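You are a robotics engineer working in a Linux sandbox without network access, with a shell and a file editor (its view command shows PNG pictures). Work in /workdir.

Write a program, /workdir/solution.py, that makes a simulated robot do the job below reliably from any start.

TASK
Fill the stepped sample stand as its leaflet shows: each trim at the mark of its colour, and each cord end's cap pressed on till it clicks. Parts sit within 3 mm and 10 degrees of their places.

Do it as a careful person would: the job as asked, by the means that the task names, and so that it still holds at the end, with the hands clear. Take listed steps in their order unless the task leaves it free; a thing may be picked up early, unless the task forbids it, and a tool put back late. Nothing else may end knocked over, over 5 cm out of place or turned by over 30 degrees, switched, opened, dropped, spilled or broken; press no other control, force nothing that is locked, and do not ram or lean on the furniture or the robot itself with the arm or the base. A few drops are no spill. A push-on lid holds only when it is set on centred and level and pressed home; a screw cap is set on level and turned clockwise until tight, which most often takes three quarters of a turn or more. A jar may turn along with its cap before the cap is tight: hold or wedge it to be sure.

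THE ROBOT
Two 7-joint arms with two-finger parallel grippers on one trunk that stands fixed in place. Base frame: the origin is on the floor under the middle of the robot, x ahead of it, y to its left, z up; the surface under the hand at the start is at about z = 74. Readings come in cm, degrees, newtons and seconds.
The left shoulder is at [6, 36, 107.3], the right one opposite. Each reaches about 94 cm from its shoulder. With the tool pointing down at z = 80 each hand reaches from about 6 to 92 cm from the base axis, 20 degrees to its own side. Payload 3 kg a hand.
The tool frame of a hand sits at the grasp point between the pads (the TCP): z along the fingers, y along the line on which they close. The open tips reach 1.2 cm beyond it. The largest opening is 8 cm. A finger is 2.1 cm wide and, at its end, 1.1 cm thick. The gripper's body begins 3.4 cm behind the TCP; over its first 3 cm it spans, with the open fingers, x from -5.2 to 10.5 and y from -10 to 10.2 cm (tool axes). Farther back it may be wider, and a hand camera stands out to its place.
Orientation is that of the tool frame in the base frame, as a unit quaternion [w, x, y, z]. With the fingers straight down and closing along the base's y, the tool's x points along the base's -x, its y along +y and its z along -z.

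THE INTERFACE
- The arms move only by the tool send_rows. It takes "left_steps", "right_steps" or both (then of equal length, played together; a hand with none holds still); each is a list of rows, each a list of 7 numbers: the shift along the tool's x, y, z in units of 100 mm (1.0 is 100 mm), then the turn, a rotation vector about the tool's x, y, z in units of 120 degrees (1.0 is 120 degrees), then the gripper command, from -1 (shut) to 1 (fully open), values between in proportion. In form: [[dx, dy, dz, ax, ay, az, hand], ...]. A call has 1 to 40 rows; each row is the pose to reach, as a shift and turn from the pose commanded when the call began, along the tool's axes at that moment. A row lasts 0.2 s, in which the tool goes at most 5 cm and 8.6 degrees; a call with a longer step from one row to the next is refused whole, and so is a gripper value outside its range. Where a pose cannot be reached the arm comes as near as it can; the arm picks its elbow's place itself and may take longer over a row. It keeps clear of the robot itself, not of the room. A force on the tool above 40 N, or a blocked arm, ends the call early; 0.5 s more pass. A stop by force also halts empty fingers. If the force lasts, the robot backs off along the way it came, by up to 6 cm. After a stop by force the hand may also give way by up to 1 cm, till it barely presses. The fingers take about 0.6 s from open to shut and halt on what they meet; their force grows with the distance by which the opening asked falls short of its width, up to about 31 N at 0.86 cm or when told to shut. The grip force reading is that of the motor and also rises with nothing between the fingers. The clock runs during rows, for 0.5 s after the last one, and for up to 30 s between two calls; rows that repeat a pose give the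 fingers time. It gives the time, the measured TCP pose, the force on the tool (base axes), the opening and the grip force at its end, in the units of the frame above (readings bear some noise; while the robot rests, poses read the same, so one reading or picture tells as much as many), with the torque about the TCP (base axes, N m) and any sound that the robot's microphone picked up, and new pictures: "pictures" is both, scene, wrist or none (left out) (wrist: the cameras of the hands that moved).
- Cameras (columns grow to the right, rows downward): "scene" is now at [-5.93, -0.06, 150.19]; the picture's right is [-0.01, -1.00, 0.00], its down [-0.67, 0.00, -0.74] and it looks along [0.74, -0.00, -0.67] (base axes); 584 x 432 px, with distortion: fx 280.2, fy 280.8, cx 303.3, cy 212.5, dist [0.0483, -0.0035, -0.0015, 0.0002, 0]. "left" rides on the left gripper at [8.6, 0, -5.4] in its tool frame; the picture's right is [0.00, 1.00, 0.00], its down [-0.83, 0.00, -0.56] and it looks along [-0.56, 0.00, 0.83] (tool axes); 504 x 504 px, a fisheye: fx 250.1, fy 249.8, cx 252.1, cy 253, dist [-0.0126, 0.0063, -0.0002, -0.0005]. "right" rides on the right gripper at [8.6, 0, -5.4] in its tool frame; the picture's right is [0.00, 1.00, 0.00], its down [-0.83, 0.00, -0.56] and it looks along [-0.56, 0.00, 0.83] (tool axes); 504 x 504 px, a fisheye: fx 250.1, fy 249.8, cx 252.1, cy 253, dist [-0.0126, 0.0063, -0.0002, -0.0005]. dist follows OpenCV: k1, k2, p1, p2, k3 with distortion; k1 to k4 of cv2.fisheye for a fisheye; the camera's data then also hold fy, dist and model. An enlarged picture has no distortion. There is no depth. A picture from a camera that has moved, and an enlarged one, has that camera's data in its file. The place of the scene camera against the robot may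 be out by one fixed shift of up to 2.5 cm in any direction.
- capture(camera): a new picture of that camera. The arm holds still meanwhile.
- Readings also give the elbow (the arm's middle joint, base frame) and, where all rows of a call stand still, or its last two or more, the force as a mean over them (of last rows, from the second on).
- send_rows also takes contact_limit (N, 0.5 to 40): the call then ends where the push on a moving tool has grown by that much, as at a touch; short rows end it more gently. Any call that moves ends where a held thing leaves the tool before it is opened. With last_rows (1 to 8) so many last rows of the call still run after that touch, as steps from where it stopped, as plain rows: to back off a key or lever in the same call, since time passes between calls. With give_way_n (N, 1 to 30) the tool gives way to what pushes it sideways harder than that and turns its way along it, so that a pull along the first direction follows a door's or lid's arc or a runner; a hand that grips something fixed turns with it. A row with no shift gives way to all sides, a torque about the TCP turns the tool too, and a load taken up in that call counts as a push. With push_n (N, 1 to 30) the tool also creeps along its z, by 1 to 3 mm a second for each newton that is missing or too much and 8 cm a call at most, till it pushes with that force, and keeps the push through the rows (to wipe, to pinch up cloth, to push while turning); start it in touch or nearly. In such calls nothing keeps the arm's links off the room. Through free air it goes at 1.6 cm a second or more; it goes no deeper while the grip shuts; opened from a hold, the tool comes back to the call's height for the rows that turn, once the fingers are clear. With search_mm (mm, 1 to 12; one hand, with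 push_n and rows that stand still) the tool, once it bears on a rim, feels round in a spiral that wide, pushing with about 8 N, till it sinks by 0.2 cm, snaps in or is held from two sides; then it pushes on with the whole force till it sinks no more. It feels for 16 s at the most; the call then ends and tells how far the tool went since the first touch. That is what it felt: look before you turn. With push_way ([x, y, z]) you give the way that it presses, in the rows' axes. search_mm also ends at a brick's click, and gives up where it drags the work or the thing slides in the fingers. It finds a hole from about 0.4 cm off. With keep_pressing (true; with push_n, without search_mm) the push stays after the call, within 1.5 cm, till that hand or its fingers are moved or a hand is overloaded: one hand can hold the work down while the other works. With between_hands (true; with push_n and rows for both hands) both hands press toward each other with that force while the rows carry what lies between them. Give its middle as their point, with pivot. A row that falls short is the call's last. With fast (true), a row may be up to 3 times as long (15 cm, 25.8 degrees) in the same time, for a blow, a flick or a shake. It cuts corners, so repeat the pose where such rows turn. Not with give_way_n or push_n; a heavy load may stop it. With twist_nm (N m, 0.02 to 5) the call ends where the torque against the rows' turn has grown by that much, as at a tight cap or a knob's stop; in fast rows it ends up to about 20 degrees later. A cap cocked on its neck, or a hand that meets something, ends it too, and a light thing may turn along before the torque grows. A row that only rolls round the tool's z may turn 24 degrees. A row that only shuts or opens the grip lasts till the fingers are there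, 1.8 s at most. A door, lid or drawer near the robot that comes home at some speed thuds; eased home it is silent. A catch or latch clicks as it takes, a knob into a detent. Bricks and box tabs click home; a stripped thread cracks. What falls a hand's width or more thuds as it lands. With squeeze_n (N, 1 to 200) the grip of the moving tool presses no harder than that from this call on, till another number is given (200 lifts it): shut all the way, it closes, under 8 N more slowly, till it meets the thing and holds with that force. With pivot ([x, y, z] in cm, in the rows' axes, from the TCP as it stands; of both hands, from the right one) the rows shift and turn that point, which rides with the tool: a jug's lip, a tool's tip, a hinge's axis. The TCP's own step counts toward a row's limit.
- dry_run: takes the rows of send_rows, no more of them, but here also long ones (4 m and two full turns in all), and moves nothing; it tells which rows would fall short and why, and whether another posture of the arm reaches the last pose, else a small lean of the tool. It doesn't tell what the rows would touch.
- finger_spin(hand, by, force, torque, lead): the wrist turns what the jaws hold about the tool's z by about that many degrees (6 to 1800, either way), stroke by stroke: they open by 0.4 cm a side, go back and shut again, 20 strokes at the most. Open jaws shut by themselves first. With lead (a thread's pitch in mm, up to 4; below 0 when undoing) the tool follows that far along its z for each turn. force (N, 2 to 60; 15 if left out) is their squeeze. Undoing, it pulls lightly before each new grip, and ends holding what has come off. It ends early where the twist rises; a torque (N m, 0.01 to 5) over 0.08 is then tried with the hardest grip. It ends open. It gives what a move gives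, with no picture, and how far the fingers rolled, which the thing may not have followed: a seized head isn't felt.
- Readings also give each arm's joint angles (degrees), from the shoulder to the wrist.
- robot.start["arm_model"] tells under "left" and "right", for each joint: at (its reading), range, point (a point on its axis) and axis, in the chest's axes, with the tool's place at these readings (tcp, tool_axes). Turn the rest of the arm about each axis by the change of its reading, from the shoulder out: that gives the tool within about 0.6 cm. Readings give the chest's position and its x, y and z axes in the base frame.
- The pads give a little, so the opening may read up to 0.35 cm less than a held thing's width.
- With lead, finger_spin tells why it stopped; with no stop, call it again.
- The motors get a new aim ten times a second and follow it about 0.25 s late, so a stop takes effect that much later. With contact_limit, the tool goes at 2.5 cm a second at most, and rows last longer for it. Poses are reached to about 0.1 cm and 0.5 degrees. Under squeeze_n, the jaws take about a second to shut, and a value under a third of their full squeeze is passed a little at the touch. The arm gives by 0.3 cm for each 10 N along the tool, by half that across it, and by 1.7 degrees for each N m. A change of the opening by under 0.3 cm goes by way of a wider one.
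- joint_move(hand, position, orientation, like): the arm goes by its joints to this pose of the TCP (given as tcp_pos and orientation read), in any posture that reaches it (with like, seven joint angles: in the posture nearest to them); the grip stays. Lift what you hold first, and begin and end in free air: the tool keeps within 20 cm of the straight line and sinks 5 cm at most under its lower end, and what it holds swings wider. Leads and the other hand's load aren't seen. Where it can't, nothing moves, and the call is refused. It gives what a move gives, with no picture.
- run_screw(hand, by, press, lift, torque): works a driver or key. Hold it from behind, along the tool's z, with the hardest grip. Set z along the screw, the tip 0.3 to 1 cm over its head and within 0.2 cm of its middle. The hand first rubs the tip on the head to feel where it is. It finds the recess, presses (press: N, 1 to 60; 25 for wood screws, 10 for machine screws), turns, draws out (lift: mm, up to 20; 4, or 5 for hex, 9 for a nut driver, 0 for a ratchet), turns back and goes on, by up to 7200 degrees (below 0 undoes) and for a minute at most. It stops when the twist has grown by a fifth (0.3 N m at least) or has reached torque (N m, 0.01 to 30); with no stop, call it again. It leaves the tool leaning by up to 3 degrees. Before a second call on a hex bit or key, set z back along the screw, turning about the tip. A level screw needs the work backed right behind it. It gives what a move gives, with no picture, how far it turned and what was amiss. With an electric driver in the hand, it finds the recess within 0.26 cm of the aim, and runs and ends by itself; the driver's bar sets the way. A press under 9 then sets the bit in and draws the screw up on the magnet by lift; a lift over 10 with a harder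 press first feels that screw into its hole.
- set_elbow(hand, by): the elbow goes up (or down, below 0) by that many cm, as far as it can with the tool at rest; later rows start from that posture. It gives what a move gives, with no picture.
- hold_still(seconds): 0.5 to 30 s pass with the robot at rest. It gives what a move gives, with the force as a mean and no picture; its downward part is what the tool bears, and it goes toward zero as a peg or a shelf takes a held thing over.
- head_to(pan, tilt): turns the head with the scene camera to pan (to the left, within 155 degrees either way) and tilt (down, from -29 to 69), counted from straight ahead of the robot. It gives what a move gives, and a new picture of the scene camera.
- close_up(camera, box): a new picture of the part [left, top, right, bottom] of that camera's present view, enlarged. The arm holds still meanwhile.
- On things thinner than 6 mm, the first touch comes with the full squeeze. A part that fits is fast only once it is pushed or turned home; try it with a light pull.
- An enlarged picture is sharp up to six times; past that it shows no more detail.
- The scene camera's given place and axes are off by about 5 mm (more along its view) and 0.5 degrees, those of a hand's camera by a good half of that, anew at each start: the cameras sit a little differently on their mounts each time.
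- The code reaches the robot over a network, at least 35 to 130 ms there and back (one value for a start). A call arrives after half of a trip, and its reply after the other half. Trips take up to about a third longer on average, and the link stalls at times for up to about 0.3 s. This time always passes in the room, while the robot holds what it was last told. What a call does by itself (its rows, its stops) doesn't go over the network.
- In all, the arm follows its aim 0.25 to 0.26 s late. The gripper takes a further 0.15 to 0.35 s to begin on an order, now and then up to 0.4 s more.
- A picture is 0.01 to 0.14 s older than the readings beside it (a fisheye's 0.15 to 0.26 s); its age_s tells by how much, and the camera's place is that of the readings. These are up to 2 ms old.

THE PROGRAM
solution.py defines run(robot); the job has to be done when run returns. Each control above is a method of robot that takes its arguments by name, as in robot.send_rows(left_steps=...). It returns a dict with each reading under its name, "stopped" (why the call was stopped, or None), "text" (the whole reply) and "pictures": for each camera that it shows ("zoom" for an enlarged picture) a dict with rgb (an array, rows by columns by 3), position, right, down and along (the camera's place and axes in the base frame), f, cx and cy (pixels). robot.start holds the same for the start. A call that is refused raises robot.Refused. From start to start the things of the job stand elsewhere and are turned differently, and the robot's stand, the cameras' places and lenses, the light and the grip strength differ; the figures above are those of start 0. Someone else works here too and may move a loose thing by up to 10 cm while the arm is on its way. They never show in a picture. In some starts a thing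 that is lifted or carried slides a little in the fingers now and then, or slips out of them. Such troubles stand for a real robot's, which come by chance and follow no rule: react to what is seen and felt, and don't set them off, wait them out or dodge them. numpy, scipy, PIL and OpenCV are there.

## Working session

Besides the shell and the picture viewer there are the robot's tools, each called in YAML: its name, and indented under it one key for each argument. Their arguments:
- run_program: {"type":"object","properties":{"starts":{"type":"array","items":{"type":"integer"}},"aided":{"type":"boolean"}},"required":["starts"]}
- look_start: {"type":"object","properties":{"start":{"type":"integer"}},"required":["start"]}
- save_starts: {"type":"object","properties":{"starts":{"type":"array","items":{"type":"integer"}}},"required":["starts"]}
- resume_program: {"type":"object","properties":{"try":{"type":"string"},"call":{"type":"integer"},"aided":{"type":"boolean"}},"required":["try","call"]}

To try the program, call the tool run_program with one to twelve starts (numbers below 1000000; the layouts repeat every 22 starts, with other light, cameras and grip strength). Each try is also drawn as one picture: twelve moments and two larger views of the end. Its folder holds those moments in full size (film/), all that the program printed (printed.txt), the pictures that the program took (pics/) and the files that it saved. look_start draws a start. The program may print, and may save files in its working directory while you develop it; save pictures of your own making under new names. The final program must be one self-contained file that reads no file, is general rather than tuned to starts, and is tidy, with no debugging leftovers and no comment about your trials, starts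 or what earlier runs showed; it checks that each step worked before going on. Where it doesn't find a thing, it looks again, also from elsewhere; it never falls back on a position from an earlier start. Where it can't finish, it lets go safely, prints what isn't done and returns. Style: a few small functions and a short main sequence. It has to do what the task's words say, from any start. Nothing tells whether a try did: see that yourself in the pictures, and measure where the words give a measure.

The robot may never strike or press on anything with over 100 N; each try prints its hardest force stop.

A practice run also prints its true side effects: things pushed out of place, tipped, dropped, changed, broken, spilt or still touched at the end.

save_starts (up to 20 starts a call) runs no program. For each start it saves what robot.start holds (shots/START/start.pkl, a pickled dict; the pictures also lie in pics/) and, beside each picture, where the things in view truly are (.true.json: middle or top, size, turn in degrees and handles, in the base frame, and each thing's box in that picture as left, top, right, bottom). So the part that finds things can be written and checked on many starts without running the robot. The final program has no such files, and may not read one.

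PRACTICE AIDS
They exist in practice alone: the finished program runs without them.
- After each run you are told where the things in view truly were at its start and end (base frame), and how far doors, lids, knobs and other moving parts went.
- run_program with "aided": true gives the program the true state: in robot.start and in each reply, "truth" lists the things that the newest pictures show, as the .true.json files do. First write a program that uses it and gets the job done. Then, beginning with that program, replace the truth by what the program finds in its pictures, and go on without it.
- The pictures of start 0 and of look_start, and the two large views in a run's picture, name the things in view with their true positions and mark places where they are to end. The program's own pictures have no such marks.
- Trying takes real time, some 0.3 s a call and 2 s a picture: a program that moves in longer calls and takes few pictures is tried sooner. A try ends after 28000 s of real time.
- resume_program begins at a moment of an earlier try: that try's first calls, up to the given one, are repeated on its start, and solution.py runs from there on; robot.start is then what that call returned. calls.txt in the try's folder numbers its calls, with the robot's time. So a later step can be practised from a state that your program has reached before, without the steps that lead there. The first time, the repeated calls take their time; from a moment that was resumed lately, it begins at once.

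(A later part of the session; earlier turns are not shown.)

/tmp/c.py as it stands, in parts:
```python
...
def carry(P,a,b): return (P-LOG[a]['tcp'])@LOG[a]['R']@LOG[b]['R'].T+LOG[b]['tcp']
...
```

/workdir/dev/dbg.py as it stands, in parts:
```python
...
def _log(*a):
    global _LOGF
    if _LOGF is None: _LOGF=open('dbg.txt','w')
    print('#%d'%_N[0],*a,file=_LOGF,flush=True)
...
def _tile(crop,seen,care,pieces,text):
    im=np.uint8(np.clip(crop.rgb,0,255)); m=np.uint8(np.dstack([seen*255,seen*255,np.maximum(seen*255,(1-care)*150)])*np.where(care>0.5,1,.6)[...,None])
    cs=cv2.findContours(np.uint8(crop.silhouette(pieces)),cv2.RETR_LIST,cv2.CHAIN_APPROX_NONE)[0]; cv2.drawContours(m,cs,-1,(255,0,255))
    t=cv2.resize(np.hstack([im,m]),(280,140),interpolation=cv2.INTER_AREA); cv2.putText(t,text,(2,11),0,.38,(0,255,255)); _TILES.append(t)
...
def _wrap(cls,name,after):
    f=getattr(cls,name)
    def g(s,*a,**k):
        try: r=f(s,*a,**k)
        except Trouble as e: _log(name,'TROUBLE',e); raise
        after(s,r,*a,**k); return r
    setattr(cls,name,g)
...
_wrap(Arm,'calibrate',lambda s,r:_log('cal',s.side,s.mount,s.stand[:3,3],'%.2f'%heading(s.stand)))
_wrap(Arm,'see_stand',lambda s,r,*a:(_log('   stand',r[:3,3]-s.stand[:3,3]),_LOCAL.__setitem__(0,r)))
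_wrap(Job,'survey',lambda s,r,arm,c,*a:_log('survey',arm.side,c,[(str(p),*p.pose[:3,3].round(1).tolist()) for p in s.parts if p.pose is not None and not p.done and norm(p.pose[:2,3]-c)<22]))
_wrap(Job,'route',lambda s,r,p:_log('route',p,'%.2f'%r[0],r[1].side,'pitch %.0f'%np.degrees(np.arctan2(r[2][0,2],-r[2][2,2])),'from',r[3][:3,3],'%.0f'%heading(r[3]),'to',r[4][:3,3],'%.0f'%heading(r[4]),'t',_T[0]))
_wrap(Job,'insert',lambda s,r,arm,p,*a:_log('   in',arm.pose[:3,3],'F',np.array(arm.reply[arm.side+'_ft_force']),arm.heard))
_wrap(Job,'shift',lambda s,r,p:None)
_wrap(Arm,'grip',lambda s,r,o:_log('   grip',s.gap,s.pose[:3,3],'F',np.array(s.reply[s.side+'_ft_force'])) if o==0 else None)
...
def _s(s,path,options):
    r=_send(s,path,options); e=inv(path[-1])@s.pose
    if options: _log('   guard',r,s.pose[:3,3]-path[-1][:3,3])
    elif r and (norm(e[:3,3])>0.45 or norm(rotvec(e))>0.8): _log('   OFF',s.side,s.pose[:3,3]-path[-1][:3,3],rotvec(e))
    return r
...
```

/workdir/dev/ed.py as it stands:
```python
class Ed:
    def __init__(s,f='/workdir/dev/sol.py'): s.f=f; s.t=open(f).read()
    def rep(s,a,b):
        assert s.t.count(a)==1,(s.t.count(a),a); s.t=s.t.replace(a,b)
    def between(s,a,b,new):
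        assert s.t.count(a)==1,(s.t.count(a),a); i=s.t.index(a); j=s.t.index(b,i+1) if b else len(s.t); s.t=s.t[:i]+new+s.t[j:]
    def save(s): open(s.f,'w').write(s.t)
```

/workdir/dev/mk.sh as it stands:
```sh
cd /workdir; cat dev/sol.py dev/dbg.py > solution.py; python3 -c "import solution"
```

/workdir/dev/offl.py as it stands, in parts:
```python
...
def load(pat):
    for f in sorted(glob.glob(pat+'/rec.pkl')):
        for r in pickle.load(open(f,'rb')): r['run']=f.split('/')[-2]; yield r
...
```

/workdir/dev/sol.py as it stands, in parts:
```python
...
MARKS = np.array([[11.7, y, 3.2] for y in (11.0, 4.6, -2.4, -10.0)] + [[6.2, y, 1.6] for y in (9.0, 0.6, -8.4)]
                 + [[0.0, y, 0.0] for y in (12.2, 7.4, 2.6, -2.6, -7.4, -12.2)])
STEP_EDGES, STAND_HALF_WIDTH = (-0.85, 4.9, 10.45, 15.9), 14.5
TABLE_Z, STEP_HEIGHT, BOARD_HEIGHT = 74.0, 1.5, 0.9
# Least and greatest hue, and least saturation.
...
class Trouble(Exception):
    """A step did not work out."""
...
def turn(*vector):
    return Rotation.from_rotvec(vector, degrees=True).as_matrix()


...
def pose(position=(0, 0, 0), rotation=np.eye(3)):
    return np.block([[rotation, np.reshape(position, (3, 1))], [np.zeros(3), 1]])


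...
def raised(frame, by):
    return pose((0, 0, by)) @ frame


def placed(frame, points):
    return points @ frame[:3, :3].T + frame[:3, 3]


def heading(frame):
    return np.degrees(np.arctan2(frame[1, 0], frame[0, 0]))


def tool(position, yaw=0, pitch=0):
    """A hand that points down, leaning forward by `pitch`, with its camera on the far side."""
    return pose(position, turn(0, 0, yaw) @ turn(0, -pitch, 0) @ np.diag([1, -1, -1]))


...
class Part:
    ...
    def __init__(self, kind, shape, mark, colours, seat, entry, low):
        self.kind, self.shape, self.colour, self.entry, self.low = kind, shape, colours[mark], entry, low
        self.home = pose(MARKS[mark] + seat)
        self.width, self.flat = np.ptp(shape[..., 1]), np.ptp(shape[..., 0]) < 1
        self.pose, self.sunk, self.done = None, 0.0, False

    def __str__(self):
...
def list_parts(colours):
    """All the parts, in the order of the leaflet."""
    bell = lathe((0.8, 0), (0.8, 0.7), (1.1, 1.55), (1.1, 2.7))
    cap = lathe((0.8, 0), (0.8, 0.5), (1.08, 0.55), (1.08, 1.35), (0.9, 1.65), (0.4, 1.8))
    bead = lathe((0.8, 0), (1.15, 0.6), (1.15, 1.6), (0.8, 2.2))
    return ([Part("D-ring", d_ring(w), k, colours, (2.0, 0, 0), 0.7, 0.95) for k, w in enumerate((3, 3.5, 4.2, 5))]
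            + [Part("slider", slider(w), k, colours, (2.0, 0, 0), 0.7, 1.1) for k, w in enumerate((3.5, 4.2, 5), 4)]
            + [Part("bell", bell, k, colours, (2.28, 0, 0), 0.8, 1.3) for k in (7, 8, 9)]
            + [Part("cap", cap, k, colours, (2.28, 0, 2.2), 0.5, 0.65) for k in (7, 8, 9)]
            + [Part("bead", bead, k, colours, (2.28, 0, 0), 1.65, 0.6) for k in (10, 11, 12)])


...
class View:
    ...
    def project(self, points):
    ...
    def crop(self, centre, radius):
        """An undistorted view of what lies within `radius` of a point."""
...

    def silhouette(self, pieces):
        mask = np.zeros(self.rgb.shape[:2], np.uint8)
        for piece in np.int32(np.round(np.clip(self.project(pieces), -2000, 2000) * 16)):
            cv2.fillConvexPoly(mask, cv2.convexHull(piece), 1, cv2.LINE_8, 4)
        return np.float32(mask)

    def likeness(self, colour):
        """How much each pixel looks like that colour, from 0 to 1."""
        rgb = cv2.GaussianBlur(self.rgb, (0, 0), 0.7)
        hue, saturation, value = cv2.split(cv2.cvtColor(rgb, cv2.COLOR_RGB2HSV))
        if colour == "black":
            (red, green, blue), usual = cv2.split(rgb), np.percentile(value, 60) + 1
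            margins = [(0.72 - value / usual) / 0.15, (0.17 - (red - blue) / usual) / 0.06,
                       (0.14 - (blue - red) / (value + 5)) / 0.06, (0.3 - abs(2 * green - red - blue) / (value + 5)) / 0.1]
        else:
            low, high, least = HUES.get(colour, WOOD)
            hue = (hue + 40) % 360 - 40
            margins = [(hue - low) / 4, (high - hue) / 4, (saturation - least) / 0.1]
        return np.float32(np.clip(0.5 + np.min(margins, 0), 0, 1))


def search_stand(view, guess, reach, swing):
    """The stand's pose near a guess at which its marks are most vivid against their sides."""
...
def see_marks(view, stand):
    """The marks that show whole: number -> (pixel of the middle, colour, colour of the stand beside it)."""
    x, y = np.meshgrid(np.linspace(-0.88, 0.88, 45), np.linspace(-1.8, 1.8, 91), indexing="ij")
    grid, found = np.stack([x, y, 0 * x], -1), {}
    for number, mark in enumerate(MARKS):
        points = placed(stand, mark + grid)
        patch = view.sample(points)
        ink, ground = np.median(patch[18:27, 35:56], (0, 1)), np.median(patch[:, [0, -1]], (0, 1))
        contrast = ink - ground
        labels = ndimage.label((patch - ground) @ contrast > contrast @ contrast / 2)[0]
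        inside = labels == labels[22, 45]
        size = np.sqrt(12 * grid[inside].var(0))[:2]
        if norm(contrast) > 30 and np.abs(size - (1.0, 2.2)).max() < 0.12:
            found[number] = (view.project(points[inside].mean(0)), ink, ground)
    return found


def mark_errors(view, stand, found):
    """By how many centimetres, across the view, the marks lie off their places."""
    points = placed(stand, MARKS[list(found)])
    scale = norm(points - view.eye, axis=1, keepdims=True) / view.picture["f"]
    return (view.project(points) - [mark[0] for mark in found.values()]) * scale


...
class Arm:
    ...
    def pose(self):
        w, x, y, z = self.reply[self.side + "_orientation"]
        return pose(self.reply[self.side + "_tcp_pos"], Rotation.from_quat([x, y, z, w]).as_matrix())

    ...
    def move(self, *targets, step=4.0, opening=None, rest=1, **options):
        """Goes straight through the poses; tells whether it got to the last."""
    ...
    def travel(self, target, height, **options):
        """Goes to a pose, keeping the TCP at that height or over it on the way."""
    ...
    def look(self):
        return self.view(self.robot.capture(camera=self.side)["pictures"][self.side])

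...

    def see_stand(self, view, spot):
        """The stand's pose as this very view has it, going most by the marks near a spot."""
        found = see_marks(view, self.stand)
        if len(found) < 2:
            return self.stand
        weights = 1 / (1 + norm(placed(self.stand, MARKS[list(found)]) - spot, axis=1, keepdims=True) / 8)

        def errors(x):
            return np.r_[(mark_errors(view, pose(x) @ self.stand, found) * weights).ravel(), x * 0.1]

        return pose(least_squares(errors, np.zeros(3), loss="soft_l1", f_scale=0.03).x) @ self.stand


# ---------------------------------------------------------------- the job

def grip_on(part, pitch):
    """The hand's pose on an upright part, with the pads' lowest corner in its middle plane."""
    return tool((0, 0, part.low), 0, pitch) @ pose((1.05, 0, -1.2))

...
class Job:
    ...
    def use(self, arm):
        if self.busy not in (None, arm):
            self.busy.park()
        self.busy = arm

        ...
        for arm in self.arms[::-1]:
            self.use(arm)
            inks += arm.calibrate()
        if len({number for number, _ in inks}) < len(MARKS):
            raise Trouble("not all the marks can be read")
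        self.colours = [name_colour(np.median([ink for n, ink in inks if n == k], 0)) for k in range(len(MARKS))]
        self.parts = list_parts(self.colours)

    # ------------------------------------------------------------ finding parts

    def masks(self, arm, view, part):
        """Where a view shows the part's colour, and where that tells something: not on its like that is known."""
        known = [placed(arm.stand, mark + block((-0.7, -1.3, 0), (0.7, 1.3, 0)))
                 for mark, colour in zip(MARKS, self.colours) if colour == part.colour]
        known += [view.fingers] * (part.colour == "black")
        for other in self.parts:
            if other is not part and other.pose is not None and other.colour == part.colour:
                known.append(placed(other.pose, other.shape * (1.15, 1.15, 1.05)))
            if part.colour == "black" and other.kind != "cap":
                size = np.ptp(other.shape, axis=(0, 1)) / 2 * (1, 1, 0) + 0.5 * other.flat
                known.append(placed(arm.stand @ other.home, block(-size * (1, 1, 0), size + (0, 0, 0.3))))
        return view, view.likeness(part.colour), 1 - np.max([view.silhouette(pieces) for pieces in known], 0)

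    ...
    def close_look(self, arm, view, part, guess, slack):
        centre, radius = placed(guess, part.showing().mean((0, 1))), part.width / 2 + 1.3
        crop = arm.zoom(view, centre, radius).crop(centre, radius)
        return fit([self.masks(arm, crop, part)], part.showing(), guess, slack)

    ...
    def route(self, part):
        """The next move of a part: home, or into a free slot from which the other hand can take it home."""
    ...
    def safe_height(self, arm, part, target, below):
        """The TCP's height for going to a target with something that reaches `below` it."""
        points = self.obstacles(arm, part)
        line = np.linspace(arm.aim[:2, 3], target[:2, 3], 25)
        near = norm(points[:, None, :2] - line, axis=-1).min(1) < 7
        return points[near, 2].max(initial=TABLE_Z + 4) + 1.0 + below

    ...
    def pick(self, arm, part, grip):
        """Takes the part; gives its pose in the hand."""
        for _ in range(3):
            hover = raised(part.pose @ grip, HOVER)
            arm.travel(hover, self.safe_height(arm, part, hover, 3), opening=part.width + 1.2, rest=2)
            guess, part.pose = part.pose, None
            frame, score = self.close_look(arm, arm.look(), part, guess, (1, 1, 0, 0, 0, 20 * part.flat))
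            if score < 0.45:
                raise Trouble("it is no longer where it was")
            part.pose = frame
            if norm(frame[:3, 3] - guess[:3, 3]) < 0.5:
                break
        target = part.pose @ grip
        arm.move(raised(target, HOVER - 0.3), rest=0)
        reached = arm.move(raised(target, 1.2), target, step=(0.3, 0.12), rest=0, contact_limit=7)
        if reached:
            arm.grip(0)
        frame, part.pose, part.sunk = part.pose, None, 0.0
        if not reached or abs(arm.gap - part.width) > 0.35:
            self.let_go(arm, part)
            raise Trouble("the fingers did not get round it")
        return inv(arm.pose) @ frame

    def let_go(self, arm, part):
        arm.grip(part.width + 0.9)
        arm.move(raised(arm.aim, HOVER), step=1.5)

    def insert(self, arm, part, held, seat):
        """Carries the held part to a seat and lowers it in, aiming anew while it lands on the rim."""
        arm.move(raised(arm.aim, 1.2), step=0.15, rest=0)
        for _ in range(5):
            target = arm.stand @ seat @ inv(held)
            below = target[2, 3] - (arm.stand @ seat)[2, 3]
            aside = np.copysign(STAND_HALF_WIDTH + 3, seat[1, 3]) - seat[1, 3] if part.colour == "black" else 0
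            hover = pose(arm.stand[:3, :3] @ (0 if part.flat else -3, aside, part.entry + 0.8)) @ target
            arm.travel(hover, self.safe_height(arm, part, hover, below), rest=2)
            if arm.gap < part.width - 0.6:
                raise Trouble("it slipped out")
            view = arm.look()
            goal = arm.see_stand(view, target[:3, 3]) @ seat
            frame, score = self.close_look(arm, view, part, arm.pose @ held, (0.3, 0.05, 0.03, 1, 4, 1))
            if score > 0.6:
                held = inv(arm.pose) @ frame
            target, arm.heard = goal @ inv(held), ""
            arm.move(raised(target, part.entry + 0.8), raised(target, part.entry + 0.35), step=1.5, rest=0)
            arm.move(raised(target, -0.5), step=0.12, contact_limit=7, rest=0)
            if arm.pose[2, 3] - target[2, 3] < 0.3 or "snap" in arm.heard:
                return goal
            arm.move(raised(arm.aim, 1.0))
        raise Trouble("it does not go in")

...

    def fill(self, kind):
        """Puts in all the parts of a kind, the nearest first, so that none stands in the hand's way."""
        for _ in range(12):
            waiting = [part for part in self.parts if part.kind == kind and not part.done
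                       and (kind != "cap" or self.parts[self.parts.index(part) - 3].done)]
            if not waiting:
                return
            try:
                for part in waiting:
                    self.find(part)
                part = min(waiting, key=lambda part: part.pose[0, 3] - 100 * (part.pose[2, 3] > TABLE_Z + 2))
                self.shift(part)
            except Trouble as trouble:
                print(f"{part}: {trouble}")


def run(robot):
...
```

View /workdir/start0/pics/000_scene.png

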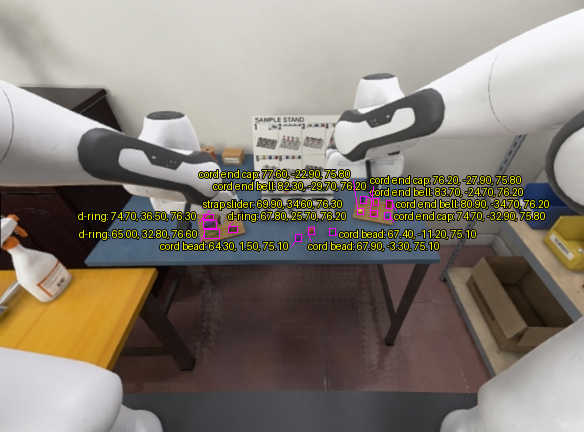

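```bash
cd /workdir && ls runs/014_start3 runs/014_start3/film runs/012_start0; cat runs/014_start3/dbg.txt | cut -c1-230 | tail -80; ls shots/0
```

```text
runs/012_start0:
calls.txt
dbg.txt
film
film.png
pics
printed.txt
rec.pkl
solution.py
tiles0.jpg
tiles1.jpg

runs/014_start3:
calls.txt
dbg.txt
film
film.png
pics
printed.txt
rec.pkl
solution.py
tiles0.jpg
tiles1.jpg

runs/014_start3/film:
00_0s.png
01_27s.png
02_50s.png
03_84s.png
04_109s.png
05_133s.png
06_171s.png
07_206s.png
08_260s.png
09_325s.png
10_384s.png
11_456s.png
#142      true [-0.1   0.11  0.01] tilt 0 yaw -23.0
#144    guard True [-0.09  0.01 -0.01]
#145    grip 2.12 [ 84.72 -31.31  77.67] F [0.4 1.2 0.5]
#148    stand [-0.02  0.01  0.01]
#149    held yellow bell sc 0.93 d [-0.13 -0.03 -0.01] [-0.2  3.5  0.2] at [74.48  4.37 76.9 ] gap 2.12
#149      true [-0.06  0.13  0.16] tilt 1 yaw -31.0
#151    stop right row 3 (right hand): it sank and bears again, or is held from two sides; cmd is now the measured one [] [77.78  4.4  78.33] F [-0.3 -0.5  2.2] gap 2.12
#151    guard False [ 0.08 -0.01 -1.04]
#151 TRIAL yellow bell C (0, 0) from [0.12 0.03] end [0.11 0.   0.01] rot [ 0.1 -0.2  0.1] F [-0.3 -0.5  2.2] 3.2s 
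#151 TEXT ["right joints allow a turn about the tool's z of: [280.0, -90.0]", 'the right tool went since the first touch: [0.0, -0.04, -0.54]', 'stopped in row 3 (right hand): it sank and bears again, or is held from two sides; th
#156    look yellow bell sc 0.92 d [0.03 0.   0.  ] [ 0.  0. -0.] at [77.42  4.32 75.45] gap 3.12
#156      true [-0.12  0.08  0.1 ] tilt 0 yaw -30.0
#156 route blue bell 0.58 right pitch 32 from [ 86.37 -26.57  74.84] 0 to [2.28 7.4  0.  ] 30 t 307.3
#159    look blue bell sc 0.91 d [ 0.08 -0.07  0.  ] [0. 0. 0.] at [ 86.45 -26.64  74.84] gap 3.43
#159      true [-0.05  0.04  0.01] tilt 0 yaw -23.0
#161    guard True [ 0.05 -0.05 -0.05]
#162    grip 2.13 [ 86.75 -26.72  77.6 ] F [0.5 0.3 0.4]
#165    stand [ 0.   -0.05 -0.01]
#166    held blue bell sc 0.86 d [-0.03 -0.13 -0.02] [ 1.   7.7 -0.3] at [74.52  9.08 76.82] gap 2.05
#166      true [-0.29 -0.04 -0.36] tilt 1 yaw 8.0
#168    stop right row 3 (right hand): it sank and bears again, or is held from two sides; cmd is now the measured one [] [77.38  9.25 78.84] F [2.  0.2 1.4] gap 2.05
#168    guard False [ 0.04  0.11 -0.45]
#168 TRIAL blue bell C (0, 0) from [0.06 0.04] end [0.05 0.12 0.61] rot [-0.3  0.5 -0.5] F [2.  0.2 1.4] 10.7s 
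#168 TEXT ["right joints allow a turn about the tool's z of: [330.0, -70.0]", 'the right tool went since the first touch: [0.04, 0.02, -0.39]', 'stopped in row 3 (right hand): it sank and bears again, or is held from two sides; th
#173    look blue bell sc 0.91 d [-0.04 -0.02  0.  ] [0. 0. 0.] at [77.4   9.03 75.43] gap 3.03
#173      true [-0.1   0.07  0.12] tilt 0 yaw 15.0
#173 route blue cap 0.99 right pitch 26 from [ 76.42 -33.63  74.84] 0 to [2.28 7.4  2.2 ] 0 t 343.6
#176    look blue cap sc 0.93 d [ 0.04 -0.07  0.  ] [0. 0. 0.] at [ 76.45 -33.7   74.84] gap 3.35
#176      true [-0.05  0.1   0.06] tilt 0 yaw -23.0
#178    guard True [ 0.02  0.06 -0.03]
#179    grip 2.03 [ 76.89 -33.65  77.01] F [-0.2 -0.1  1.2]
#182    stand [-0.03 -0.03  0.01]
#183    held blue cap sc 0.91 d [ 0.01 -0.07 -0.01] [-0.2  0.2  0. ] at [74.49  9.22 78.64] gap 2.03
#183      true [-0.09  0.08  0.16] tilt 0 yaw -24.0
#185    stop right row 3 (right hand): it sank and bears again, or is held from two sides; cmd is now the measured one [] [78.11  9.18 79.86] F [-0.3 -0.6  2.7] gap 2.03
#185    guard False [ 0.01 -0.02 -0.7 ]
#185 TRIAL blue cap C (0.25, 0) from [0.36 0.02] end [ 0.29 -0.02  0.03] rot [-0.2 -0.4  0. ] F [-0.3 -0.6  2.7] 3.7s 
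#185 TEXT ["right joints allow a turn about the tool's z of: [270.0, -80.0]", 'the right tool went since the first touch: [-0.18, -0.08, -0.37]', 'stopped in row 3 (right hand): it sank and bears again, or is held from two sides; 
#188    stand [-0.   -0.04  0.03]
#189    held blue cap sc 0.92 d [ 0.    0.01 -0.01] [-0.1  0.3  0.1] at [74.52  9.22 78.96] gap 2.03
#189      true [-0.12  0.08  0.14] tilt 2 yaw -27.0
#191    stop right row 3 (right hand): it sank and bears again, or is held from two sides; cmd is now the measured one [] [77.92  9.15 79.85] F [0.3 0.4 1.9] gap 2.03
#191    guard False [ 0.12 -0.01 -0.77]
#191 TRIAL blue cap C (0, 0) from [-0.06 -0.01] end [ 0.09 -0.02 -0.02] rot [0.4 0.4 0.1] F [0.3 0.4 1.9] 4.0s 
#191 TEXT ["right joints allow a turn about the tool's z of: [270.0, -90.0]", 'the right tool went since the first touch: [0.06, -0.04, 0.02]', 'stopped in row 3 (right hand): it sank and bears again, or is held from two sides; th
#196    look blue cap sc 0.80 d [ 0.07 -0.01  0.  ] [ 0.  0. -0.] at [77.48  9.06 77.67] gap 3.0
#196      true [-0.08  0.14  0.13] tilt 0 yaw -27.0
#196 route red cap 0.89 right pitch 34 from [ 78.46 -28.85  74.84] 0 to [ 2.28 12.2   2.2 ] 30 t 384.3
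#199    look red cap sc 0.89 d [ 0.   -0.05  0.  ] [0. 0. 0.] at [ 78.46 -28.9   74.84] gap 3.31
#199      true [-0.06  0.1   0.06] tilt 0 yaw -23.0
#201    guard True [-0.    0.05  0.1 ]
#202    grip 2.04 [ 78.66 -28.86  77.15] F [0.1 0.1 0.4]
#205    stand [-0.01 -0.01  0.02]
#206    held red cap sc 0.95 d [-0.03 -0.06 -0.01] [ 0.   0.5 -0. ] at [74.57 13.93 78.96] gap 2.04
#206      true [-0.07  0.07  0.14] tilt 1 yaw 5.0
#208    stop right  ['heard: snap'] [77.66 14.18 79.91] F [-0.5 -1.3  6. ] gap 2.04
#208    guard True [ 0.11 -0.11  0.44]
#208 TRIAL red cap B (0, 0.2) from [0.13 0.17] end [ 0.11  0.09 -0.06] rot [-0.1  0.2  0.2] F [-0.5 -1.3  6. ] 3.2s heard: snap
#213    look red cap sc 0.74 d [-0.01  0.02  0.  ] [0. 0. 0.] at [77.4  13.91 77.65] gap 3.04
#213      true [-0.1   0.09  0.05] tilt 0 yaw 4.0
#213 route yellow cap 0.94 right pitch 24 from [ 80.52 -24.06  74.84] 0 to [2.28 2.6  2.2 ] -22 t 413.3
#216    look yellow cap sc 0.94 d [ 0.05 -0.06  0.  ] [0. 0. 0.] at [ 80.57 -24.11  74.84] gap 3.32
#216      true [-0.07  0.01  0.06] tilt 0 yaw -23.0
#218    guard True [-0.01  0.03 -0.11]
#219    grip 2.03 [ 81.04 -24.09  76.9 ] F [-0.4  0.   0.5]
#222    stand [-0.01 -0.03  0.04]
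#223    held yellow cap sc 0.89 d [ 0.01 -0.03 -0.02] [-0.   1.2 -0.1] at [74.33  4.26 78.95] gap 2.04
#223      true [-0.05  0.05  0.15] tilt 1 yaw -47.0
#225    guard True [0.08 0.07 0.54]
#225 TRIAL yellow cap A (0.12, 0) from [ 0.2  -0.09] end [0.2  0.07 0.04] rot [-0.1  0.1 -0. ] F [-3.5 -2.7  8.9] 3.3s 
#228    stand [-0.01 -0.01  0.  ]
#229    held yellow cap sc 0.90 d [-0.04  0.   -0.01] [ 0.1  1.6 -0. ] at [74.55  4.5  78.81] gap 2.04
#229      true [-0.07  0.11  0.2 ] tilt 1 yaw -47.0
#231    stop right row 3 (right hand): it sank and bears again, or is held from two sides; cmd is now the measured one ['heard: snap'] [77.78  4.36 79.76] F [-1.1 -1.5  2.4] gap 2.04
#231    guard False [-0.    0.16 -0.74]
#231 TRIAL yellow cap C (0, 0) from [-0.    0.04] end [-0.    0.17  0.  ] rot [-0.2 -0.1  0.1] F [-1.1 -1.5  2.4] 5.7s heard: snap
#231 TEXT ["right joints allow a turn about the tool's z of: [240.0, -110.0]", 'the right tool went since the first touch: [-0.11, 0.13, -0.06]', 'heard: snap', 'stopped in row 3 (right hand): it sank and bears again, or is held f
#236    look yellow cap sc 0.78 d [ 0.01 -0.    0.  ] [0. 0. 0.] at [77.42  4.29 77.64] gap 3.07
#236      true [-0.12  0.11  0.06] tilt 0 yaw -46.0
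#236 end t 455.3 real 654
pics
start.pkl
```

View /workdir/runs/014_start3/film.png

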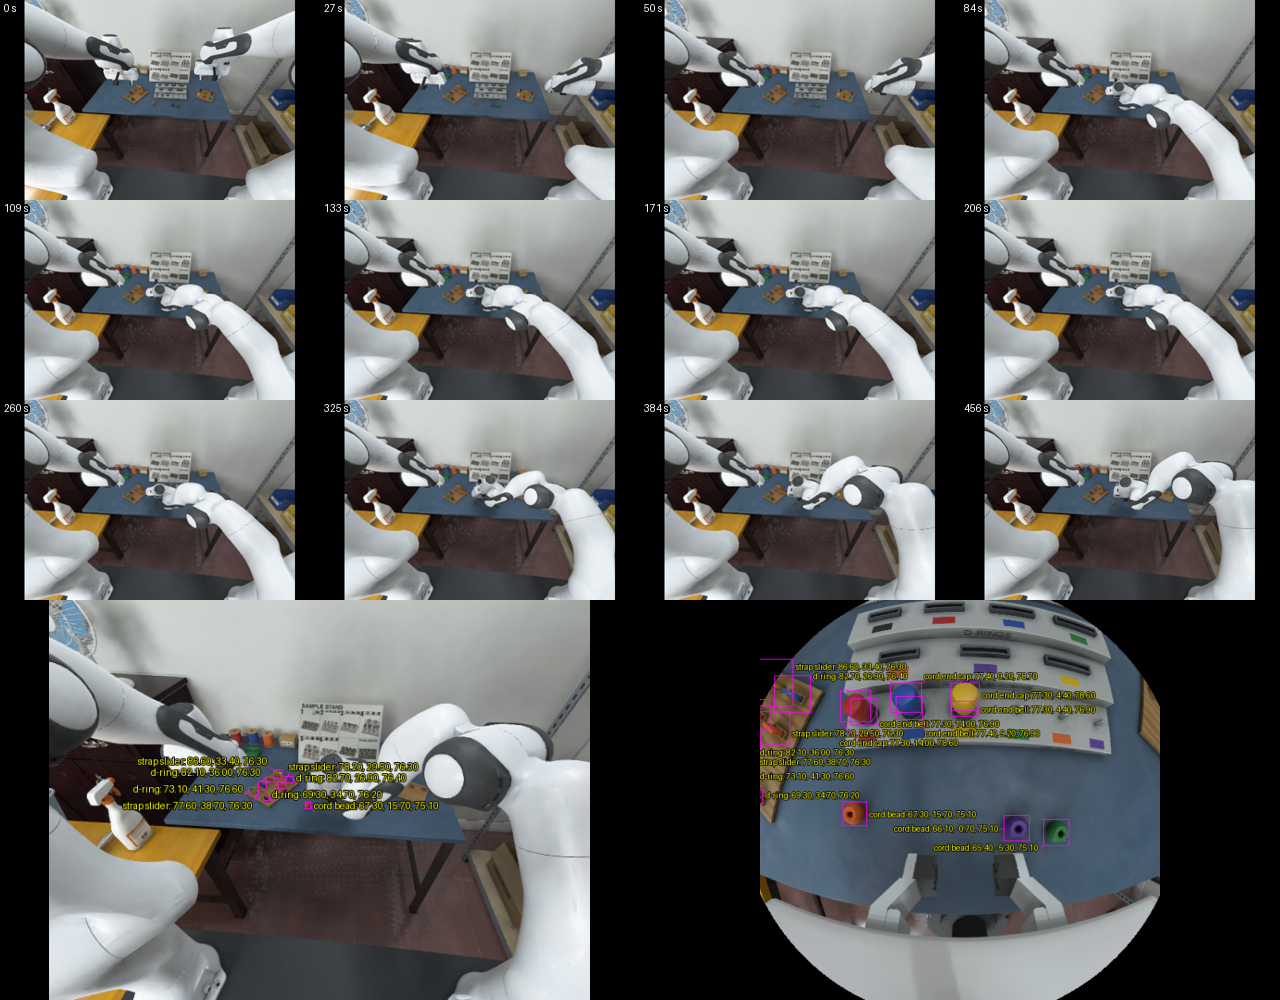

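View /workdir/runs/014_start3/tiles0.jpg

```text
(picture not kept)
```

```bash
cd /workdir && python3 -c "
import json,glob
f=glob.glob('shots/0/pics/*true.json'); print(f)
for g in f:
    d=json.load(open(g)); 
    for t in (d if isinstance(d,list) else d.get('things',d)): print(json.dumps(t)[:260])
    print()
" | head -60; cat runs/014_start3/printed.txt | head
```

```text
['shots/0/pics/000_scene.true.json', 'shots/0/pics/000_right.true.json', 'shots/0/pics/000_left.true.json']
{"name": "d-ring", "centre": [67.8, 25.7, 76.2], "size": [3.0, 0.5, 2.6], "yaw": -69.0, "tilt": 0, "foot_top_z": [74.9, 77.4], "box": [228, 226, 237, 232]}
{"name": "d-ring", "centre": [74.7, 36.5, 76.3], "size": [3.5, 0.5, 2.8], "yaw": -69.0, "tilt": 0, "foot_top_z": [74.9, 77.7], "box": [203, 214, 213, 219]}
{"name": "d-ring", "centre": [82.3, 31.3, 76.4], "size": [4.2, 0.5, 3.1], "yaw": -69.0, "tilt": 0, "foot_top_z": [74.9, 78.0]}
{"name": "d-ring", "centre": [65.0, 32.8, 76.6], "size": [5.0, 0.5, 3.4], "yaw": -69.0, "tilt": 0, "foot_top_z": [74.9, 78.3], "box": [204, 229, 219, 238]}
{"name": "strap slider", "centre": [77.5, 29.4, 76.3], "size": [3.5, 0.5, 2.9], "yaw": -69.0, "tilt": 0, "foot_top_z": [74.9, 77.8]}
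{"name": "strap slider", "centre": [69.9, 34.6, 76.3], "size": [4.2, 0.5, 2.9], "yaw": -69.0, "tilt": 0, "foot_top_z": [74.9, 77.8], "box": [203, 220, 216, 228]}
{"name": "strap slider", "centre": [79.6, 38.4, 76.3], "size": [5.0, 0.5, 2.9], "yaw": -69.0, "tilt": 0, "foot_top_z": [74.9, 77.8]}
{"name": "cord end bell", "centre": [80.9, -34.7, 76.2], "size": [2.2, 2.2, 2.7], "yaw": -106.0, "tilt": 0, "foot_top_z": [74.9, 77.6], "box": [386, 200, 392, 208]}
{"name": "cord end bell", "centre": [83.7, -24.7, 76.2], "size": [2.2, 2.2, 2.7], "yaw": -106.0, "tilt": 0, "foot_top_z": [74.9, 77.6], "box": [360, 196, 366, 203]}
{"name": "cord end bell", "centre": [82.3, -29.7, 76.2], "size": [2.2, 2.2, 2.7], "yaw": -106.0, "tilt": 0, "foot_top_z": [74.9, 77.6], "box": [373, 198, 378, 205]}
{"name": "cord bead", "centre": [67.4, -11.2, 75.1], "size": [2.3, 2.3, 2.2], "yaw": -85.0, "tilt": 0, "foot_top_z": [74.0, 76.2], "box": [329, 228, 335, 235]}
{"name": "cord bead", "centre": [67.9, -3.3, 75.1], "size": [2.3, 2.3, 2.2], "yaw": -69.0, "tilt": 0, "foot_top_z": [74.0, 76.2], "box": [308, 227, 314, 234]}
{"name": "cord bead", "centre": [64.3, 1.5, 75.1], "size": [2.3, 2.3, 2.2], "yaw": -128.0, "tilt": 0, "foot_top_z": [74.0, 76.2], "box": [295, 234, 301, 241]}
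{"name": "cord end cap", "centre": [76.2, -27.9, 75.8], "size": [2.1, 2.1, 1.8], "yaw": -106.0, "tilt": 0, "foot_top_z": [74.9, 76.7], "box": [370, 210, 377, 216]}
{"name": "cord end cap", "centre": [74.7, -32.9, 75.8], "size": [2.1, 2.1, 1.8], "yaw": -106.0, "tilt": 0, "foot_top_z": [74.9, 76.7], "box": [384, 212, 390, 219]}
{"name": "cord end cap", "centre": [77.6, -22.9, 75.8], "size": [2.1, 2.1, 1.8], "yaw": -106.0, "tilt": 0, "foot_top_z": [74.9, 76.7], "box": [357, 208, 363, 214]}

{"name": "d-ring", "centre": [67.8, 25.7, 76.2], "size": [3.0, 0.5, 2.6], "yaw": -69.0, "tilt": 0, "foot_top_z": [74.9, 77.4], "box": [459, 232, 472, 244]}
{"name": "d-ring", "centre": [74.7, 36.5, 76.3], "size": [3.5, 0.5, 2.8], "yaw": -69.0, "tilt": 0, "foot_top_z": [74.9, 77.7], "box": [475, 260, 488, 271]}
{"name": "d-ring", "centre": [82.3, 31.3, 76.4], "size": [4.2, 0.5, 3.1], "yaw": -69.0, "tilt": 0, "foot_top_z": [74.9, 78.0], "box": [447, 285, 463, 298]}
{"name": "d-ring", "centre": [65.0, 32.8, 76.6], "size": [5.0, 0.5, 3.4], "yaw": -69.0, "tilt": 0, "foot_top_z": [74.9, 78.3], "box": [479, 220, 499, 236]}
{"name": "strap slider", "centre": [77.5, 29.4, 76.3], "size": [3.5, 0.5, 2.9], "yaw": -69.0, "tilt": 0, "foot_top_z": [74.9, 77.8], "box": [451, 270, 468, 283]}
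{"name": "strap slider", "centre": [69.9, 34.6, 76.3], "size": [4.2, 0.5, 2.9], "yaw": -69.0, "tilt": 0, "foot_top_z": [74.9, 77.8], "box": [478, 242, 495, 255]}
{"name": "strap slider", "centre": [79.6, 38.4, 76.3], "size": [5.0, 0.5, 2.9], "yaw": -69.0, "tilt": 0, "foot_top_z": [74.9, 77.8], "box": [468, 274, 488, 289]}
{"name": "cord end bell", "centre": [80.9, -34.7, 76.2], "size": [2.2, 2.2, 2.7], "yaw": -106.0, "tilt": 0, "foot_top_z": [74.9, 77.6], "box": [152, 287, 166, 303]}
{"name": "cord end bell", "centre": [83.7, -24.7, 76.2], "size": [2.2, 2.2, 2.7], "yaw": -106.0, "tilt": 0, "foot_top_z": [74.9, 77.6], "box": [206, 300, 219, 316]}
{"name": "cord end bell", "centre": [82.3, -29.7, 76.2], "size": [2.2, 2.2, 2.7], "yaw": -106.0, "tilt": 0, "foot_top_z": [74.9, 77.6], "box": [179, 293, 191, 310]}
{"name": "cord bead", "centre": [67.4, -11.2, 75.1], "size": [2.3, 2.3, 2.2], "yaw": -85.0, "tilt": 0, "foot_top_z": [74.0, 76.2], "box": [283, 219, 300, 236]}
{"name": "cord bead", "centre": [67.9, -3.3, 75.1], "size": [2.3, 2.3, 2.2], "yaw": -69.0, "tilt": 0, "foot_top_z": [74.0, 76.2], "box": [332, 223, 347, 239]}
{"name": "cord bead", "centre": [64.3, 1.5, 75.1], "size": [2.3, 2.3, 2.2], "yaw": -128.0, "tilt": 0, "foot_top_z": [74.0, 76.2], "box": [363, 204, 379, 220]}
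{"name": "cord end cap", "centre": [76.2, -27.9, 75.8], "size": [2.1, 2.1, 1.8], "yaw": -106.0, "tilt": 0, "foot_top_z": [74.9, 76.7], "box": [184, 267, 197, 281]}
{"name": "cord end cap", "centre": [74.7, -32.9, 75.8], "size": [2.1, 2.1, 1.8], "yaw": -106.0, "tilt": 0, "foot_top_z": [74.9, 76.7], "box": [156, 260, 169, 274]}
{"name": "cord end cap", "centre": [77.6, -22.9, 75.8], "size": [2.1, 2.1, 1.8], "yaw": -106.0, "tilt": 0, "foot_top_z": [74.9, 76.7], "box": [213, 274, 226, 288]}

{"name": "d-ring", "centre": [67.8, 25.7, 76.2], "size": [3.0, 0.5, 2.6], "yaw": -69.0, "tilt": 0, "foot_top_z": [74.9, 77.4], "box": [243, 295, 261, 308]}
{"name": "d-ring", "centre": [74.7, 36.5, 76.3], "size": [3.5, 0.5, 2.8], "yaw": -69.0, "tilt": 0, "foot_top_z": [74.9, 77.7], "box": [302, 320, 322, 334]}
{"name": "d-ring", "centre": [82.3, 31.3, 76.4], "size": [4.2, 0.5, 3.1], "yaw": -69.0, "tilt": 0, "foot_top_z": [74.9, 78.0], "box": [271, 345, 292, 359]}
{"name": "d-ring", "centre": [65.0, 32.8, 76.6], "size": [5.0, 0.5, 3.4], "yaw": -69.0, "tilt": 0, "foot_top_z": [74.9, 78.3], "box": [282, 279, 315, 299]}
{"name": "strap slider", "centre": [77.5, 29.4, 76.3], "size": [3.5, 0.5, 2.9], "yaw": -69.0, "tilt": 0, "foot_top_z": [74.9, 77.8], "box": [263, 331, 284, 347]}
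{"name": "strap slider", "centre": [69.9, 34.6, 76.3], "size": [4.2, 0.5, 2.9], "yaw": -69.0, "tilt": 0, "foot_top_z": [74.9, 77.8], "box": [293, 301, 320, 320]}
{"name": "strap slider", "centre": [79.6, 38.4, 76.3], "size": [5.0, 0.5, 2.9], "yaw": -69.0, "tilt": 0, "foot_top_z": [74.9, 77.8], "box": [305, 334, 332, 352]}
{"name": "cord end bell", "centre": [80.9, -34.7, 76.2], "size": [2.2, 2.2, 2.7], "yaw": -106.0, "tilt": 0, "foot_top_z": [74.9, 77.6], "box": [24, 317, 35, 330]}
{"name": "cord end bell", "centre": [83.7, -24.7, 76.2], "size": [2.2, 2.2, 2.7], "yaw": -106.0, "tilt": 0, "foot_top_z": [74.9, 77.6], "box": [52, 329, 63, 342]}
{"name": "cord end bell", "centre": [82.3, -29.7, 76.2], "size": [2.2, 2.2, 2.7], "yaw": -106.0, "tilt": 0, "foot_top_z": [74.9, 77.6], "box": [37, 322, 49, 336]}
{"name": "cord bead", "centre": [67.4, -11.2, 75.1], "size": [2.3, 2.3, 2.2], "yaw": -85.0, "tilt": 0, "foot_top_z": [74.0, 76.2], "box": [62, 281, 74, 296]}
{"name": "cord bead", "centre": [67.9, -3.3, 75.1], "size": [2.3, 2.3, 2.2], "yaw": -69.0, "tilt": 0, "foot_top_z": [74.0, 76.2], "box": [91, 284, 104, 300]}
{"name": "cord bead", "centre": [64.3, 1.5, 75.1], "size": [2.3, 2.3, 2.2], "yaw": -128.0, "tilt": 0, "foot_top_z": [74.0, 76.2], "box": [105, 270, 119, 286]}
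{"name": "cord end cap", "centre": [76.2, -27.9, 75.8], "size": [2.1, 2.1, 1.8], "yaw": -106.0, "tilt": 0, "foot_top_z": [74.9, 76.7], "box": [32, 306, 41, 317]}
{"name": "cord end cap", "centre": [74.7, -32.9, 75.8], "size": [2.1, 2.1, 1.8], "yaw": -106.0, "tilt": 0, "foot_top_z": [74.9, 76.7], "box": [19, 300, 28, 311]}
{"name": "cord end cap", "centre": [77.6, -22.9, 75.8], "size": [2.1, 2.1, 1.8], "yaw": -106.0, "tilt": 0, "foot_top_z": [74.9, 76.7], "box": [47, 313, 57, 324]}
```

```bash
cd /workdir && cp dev/sol.py dev/sol_v1.py && cat > /tmp/e1.py <<'EOF'
import sys; sys.path.insert(0,'/workdir/dev')
from ed import Ed
e=Ed()
e.rep("74.0, 1.5, 0.9","74.0, 1.6, 0.9")
e.rep("0.7, 0.95) for","0.7, 1.05) for"); e.rep("0.7, 1.1) for","0.7, 1.2) for")
e.rep("0.8, 1.3) for","0.8, 1.35) for"); e.rep("0.5, 0.65) for","0.5, 0.85) for"); e.rep("1.65, 0.6) for","1.65, 0.7) for")
e.between("    def silhouette(self, pieces):","    def likeness",'''    def silhouette(self, *shapes):
        """How much of each pixel the shapes cover."""
        height, width = self.rgb.shape[:2]
        mask = np.zeros((3 * height, 3 * width), np.uint8)
        for shape in shapes:
            for piece in np.int32(np.round(np.clip(self.project(shape), -2000, 2000) * 48 + 16)):
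                cv2.fillConvexPoly(mask, cv2.convexHull(piece), 255, cv2.LINE_8, 4)
        return cv2.resize(mask, (width, height), interpolation=cv2.INTER_AREA) / np.float32(255)

''')
e.rep("1 - np.max([view.silhouette(pieces) for pieces in known], 0)","1 - view.silhouette(*known)")
e.rep("np.abs(size - (1.0, 2.2)).max() < 0.12","(np.abs(size - (1.0, 2.14)) < (0.12, 0.17)).all()")
e.between("    def see_stand(self, view, spot):","\n\n# ----",'''    def see_stand(self, view, spot):
        """The stand's pose as this very view has it, going most by the marks near a spot; None if it does not show."""
        for reach, swing, least in ((0, 0, 4), (1.5, 3, 4), (13, 30, 5), (0, 0, 3)):
            stand = search_stand(view, self.stand, reach, swing) if reach else self.stand
            found = see_marks(view, stand)
            if len(found) >= least:
                break
        else:
            return None
        weights = 1 / (1 + norm(placed(stand, MARKS[list(found)]) - spot, axis=1, keepdims=True) / 8)

        def errors(x):
            return np.r_[(mark_errors(view, stand @ pose(x[:3], turn(0, 0, x[3])), found) * weights).ravel(),
                         x * (0.05, 0.05, 0.2, 0.03)]

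        x = least_squares(errors, np.zeros(4), loss="soft_l1", f_scale=0.03).x
        return stand @ pose(x[:3], turn(0, 0, x[3]))
''')
e.rep("        self.pose, self.sunk, self.done = None, 0.0, False\n","        self.pose, self.sunk, self.on_stand, self.done = None, 0.0, False, False\n")
e.rep('''    # ------------------------------------------------------------ finding parts
''','''    def follow_stand(self, arm, view, spot):
        """Keeps up with the stand, which is loose, and with what is on it; gives its pose as the view has it."""
        stand = arm.see_stand(view, spot)
        if stand is None:
            return arm.stand
        shift = raised(stand, arm.stand[2, 3] - stand[2, 3]) @ inv(arm.stand)
        for other in self.arms:
            other.stand = shift @ other.stand
        for part in self.parts:
            if part.on_stand:
                part.pose = shift @ part.pose
        return stand

    def forget(self):
        """Drops the places of the loose parts, as one that has moved may have had others go along."""
        for part in self.parts:
            if not part.on_stand:
                part.pose = None

    # ------------------------------------------------------------ finding parts
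''')
e.rep('''            guess, part.pose = part.pose, None
''','''            guess, part.pose, part.on_stand = part.pose, None, False
''')
e.between("    def insert(self, arm","    def fill(",'''    def carry(self, arm, part, held, frame):
        """Brings the held part to a pose."""
        target = frame @ inv(held)
        arm.travel(target, self.safe_height(arm, part, target, target[2, 3] - frame[2, 3] + 0.5), rest=2)
        if arm.gap < part.width - 0.6:
            raise Trouble("it slipped out")

    def feel_foot(self, arm, part, held, seat):
        """Touches the mark before a seat with the held part; gives its pose in the hand, put right in height."""
        ground = arm.stand @ pose((-2.2, 0, 0)) @ seat
        self.carry(arm, part, held, raised(ground, 1.8))
        if arm.move(raised(arm.aim, -0.8), raised(arm.aim, -3.0), step=(0.2, 0.08), rest=0, contact_limit=3):
            return held
        frame = arm.pose @ held
        return inv(arm.pose) @ raised(frame, ground[2, 3] - frame[2, 3])

    def lower(self, arm, part, target):
        """Lowers the held part to a pose of the hand, feeling round if it lands on a rim; tells whether it is in."""
        def home():
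            return "snap" in arm.heard if part.kind == "cap" else arm.pose[2, 3] - target[2, 3] < 0.2

        arm.heard, down = "", (target[:3, :3].T @ (0, 0, -1)).tolist()
        arm.move(raised(target, part.entry + 1.3), step=1.5, rest=0)
        arm.move(raised(target, -0.8), step=0.09, rest=0, contact_limit=10)
        if not home():
            arm.move(arm.aim, rest=2, push_n=20 if part.kind == "cap" else 12, search_mm=3.5, push_way=down)
        return home()

    def insert(self, arm, part, held, seat):
        """Carries the held part to a seat and puts it in, aiming anew each time that it stays out."""
        arm.move(raised(arm.aim, 1.2), step=0.15, rest=0)
        aside = np.copysign(STAND_HALF_WIDTH + 3, seat[1, 3]) - seat[1, 3] if part.colour == "black" else 0
        for attempt in range(6):
            if attempt and part.kind != "cap":
                held = self.feel_foot(arm, part, held, seat)
            self.carry(arm, part, held, arm.stand @ pose((0 if part.flat else -3, aside, part.entry + 1.3)) @ seat)
            view = arm.look()
            goal = self.follow_stand(arm, view, placed(arm.stand, seat[:3, 3])) @ seat
            slack = (0.3, 0.05, 0.2 if attempt and part.kind == "cap" else 0.01, 1, 4 if part.flat else 1, 1)
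            frame, score = self.close_look(arm, view, part, arm.pose @ held, slack)
            if score > 0.6:
                held = inv(arm.pose) @ frame
            if self.lower(arm, part, goal @ inv(held)):
                return True
            arm.move(raised(goal @ inv(held), part.entry + 1.3), step=0.2, rest=0)
        return False

    def check(self, arm, part, seat):
        """Looks whether the part stands in a seat."""
        goal = arm.stand @ seat
        arm.move(tool(goal[:3, 3] + (-12, 0, 7), 0, 30), rest=2)
        view = arm.look()
        goal = self.follow_stand(arm, view, goal[:3, 3]) @ seat
        part.sunk = 0.0 if part.kind == "bead" else part.entry
        frame, score = self.close_look(arm, view, part, goal, (1, 1, 0, 0, 0, 10 * part.flat))
        if score < 0.45 or norm(frame[:3, 3] - goal[:3, 3]) > 0.5:
            raise Trouble("it did not stay in its place")
        part.pose, part.on_stand, part.done = goal, True, norm(seat[:3, 3] - part.home[:3, 3]) < 0.1

    def shift(self, part):
        """One move of a part, checked by a look at where it was left."""
        merit, arm, grip, source, seat = self.route(part)
        if merit < -0.3:
            raise Trouble("no hand can get at it")
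        self.use(arm)
        part.pose = source
        held = self.pick(arm, part, grip)
        source = arm.pose @ held
        if not self.insert(arm, part, held, seat):
            self.carry(arm, part, held, raised(source, part.entry + 1.3))
            self.lower(arm, part, source @ inv(held))
            self.let_go(arm, part)
            raise Trouble("it does not go in")
        self.let_go(arm, part)
        self.check(arm, part, seat)

''')
e.rep('''                print(f"{part}: {trouble}")
''','''                print(f"{part}: {trouble}")
                self.forget()
''')
e.save()
e=Ed('/workdir/dev/dbg.py')
e.between("_wrap(Arm,'see_stand'","_wrap(Job,'survey'","""def _ss(s,r,v,spot):
    if r is None: _log('   stand NOT SEEN'); _LOCAL[0]=s.stand; return
    _log('   stand',r[:3,3]-s.stand[:3,3],'%.2f'%heading(r),len(see_marks(v,r))); _LOCAL[0]=r
_wrap(Arm,'see_stand',_ss)
_wrap(Job,'lower',lambda s,r,arm,p,T:_log('   LOWER',p,r,arm.pose[:3,3]-T[:3,3],'F',np.array(arm.reply[arm.side+'_ft_force']),arm.heard,[l[-22:] for l in arm.reply['text'].splitlines() if 'first touch' in l]))
_wrap(Job,'feel_foot',lambda s,r,arm,p,held,seat:_log('   FOOT',(arm.pose@r)[:3,3]-(arm.pose@held)[:3,3]))
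""")
e.between("_wrap(Job,'insert'","_wrap(Job,'shift'","")
e.rep("    if options: _log('   guard',r,s.pose[:3,3]-path[-1][:3,3])\n","    if options: _log('   guard',r,s.pose[:3,3]-path[-1][:3,3]) if r else None\n")
e.rep("np.uint8(crop.silhouette(pieces))","np.uint8(crop.silhouette(pieces)>.5)")
e.save()
EOF
python3 /tmp/e1.py && sh dev/mk.sh
```

```text
(no output)
```

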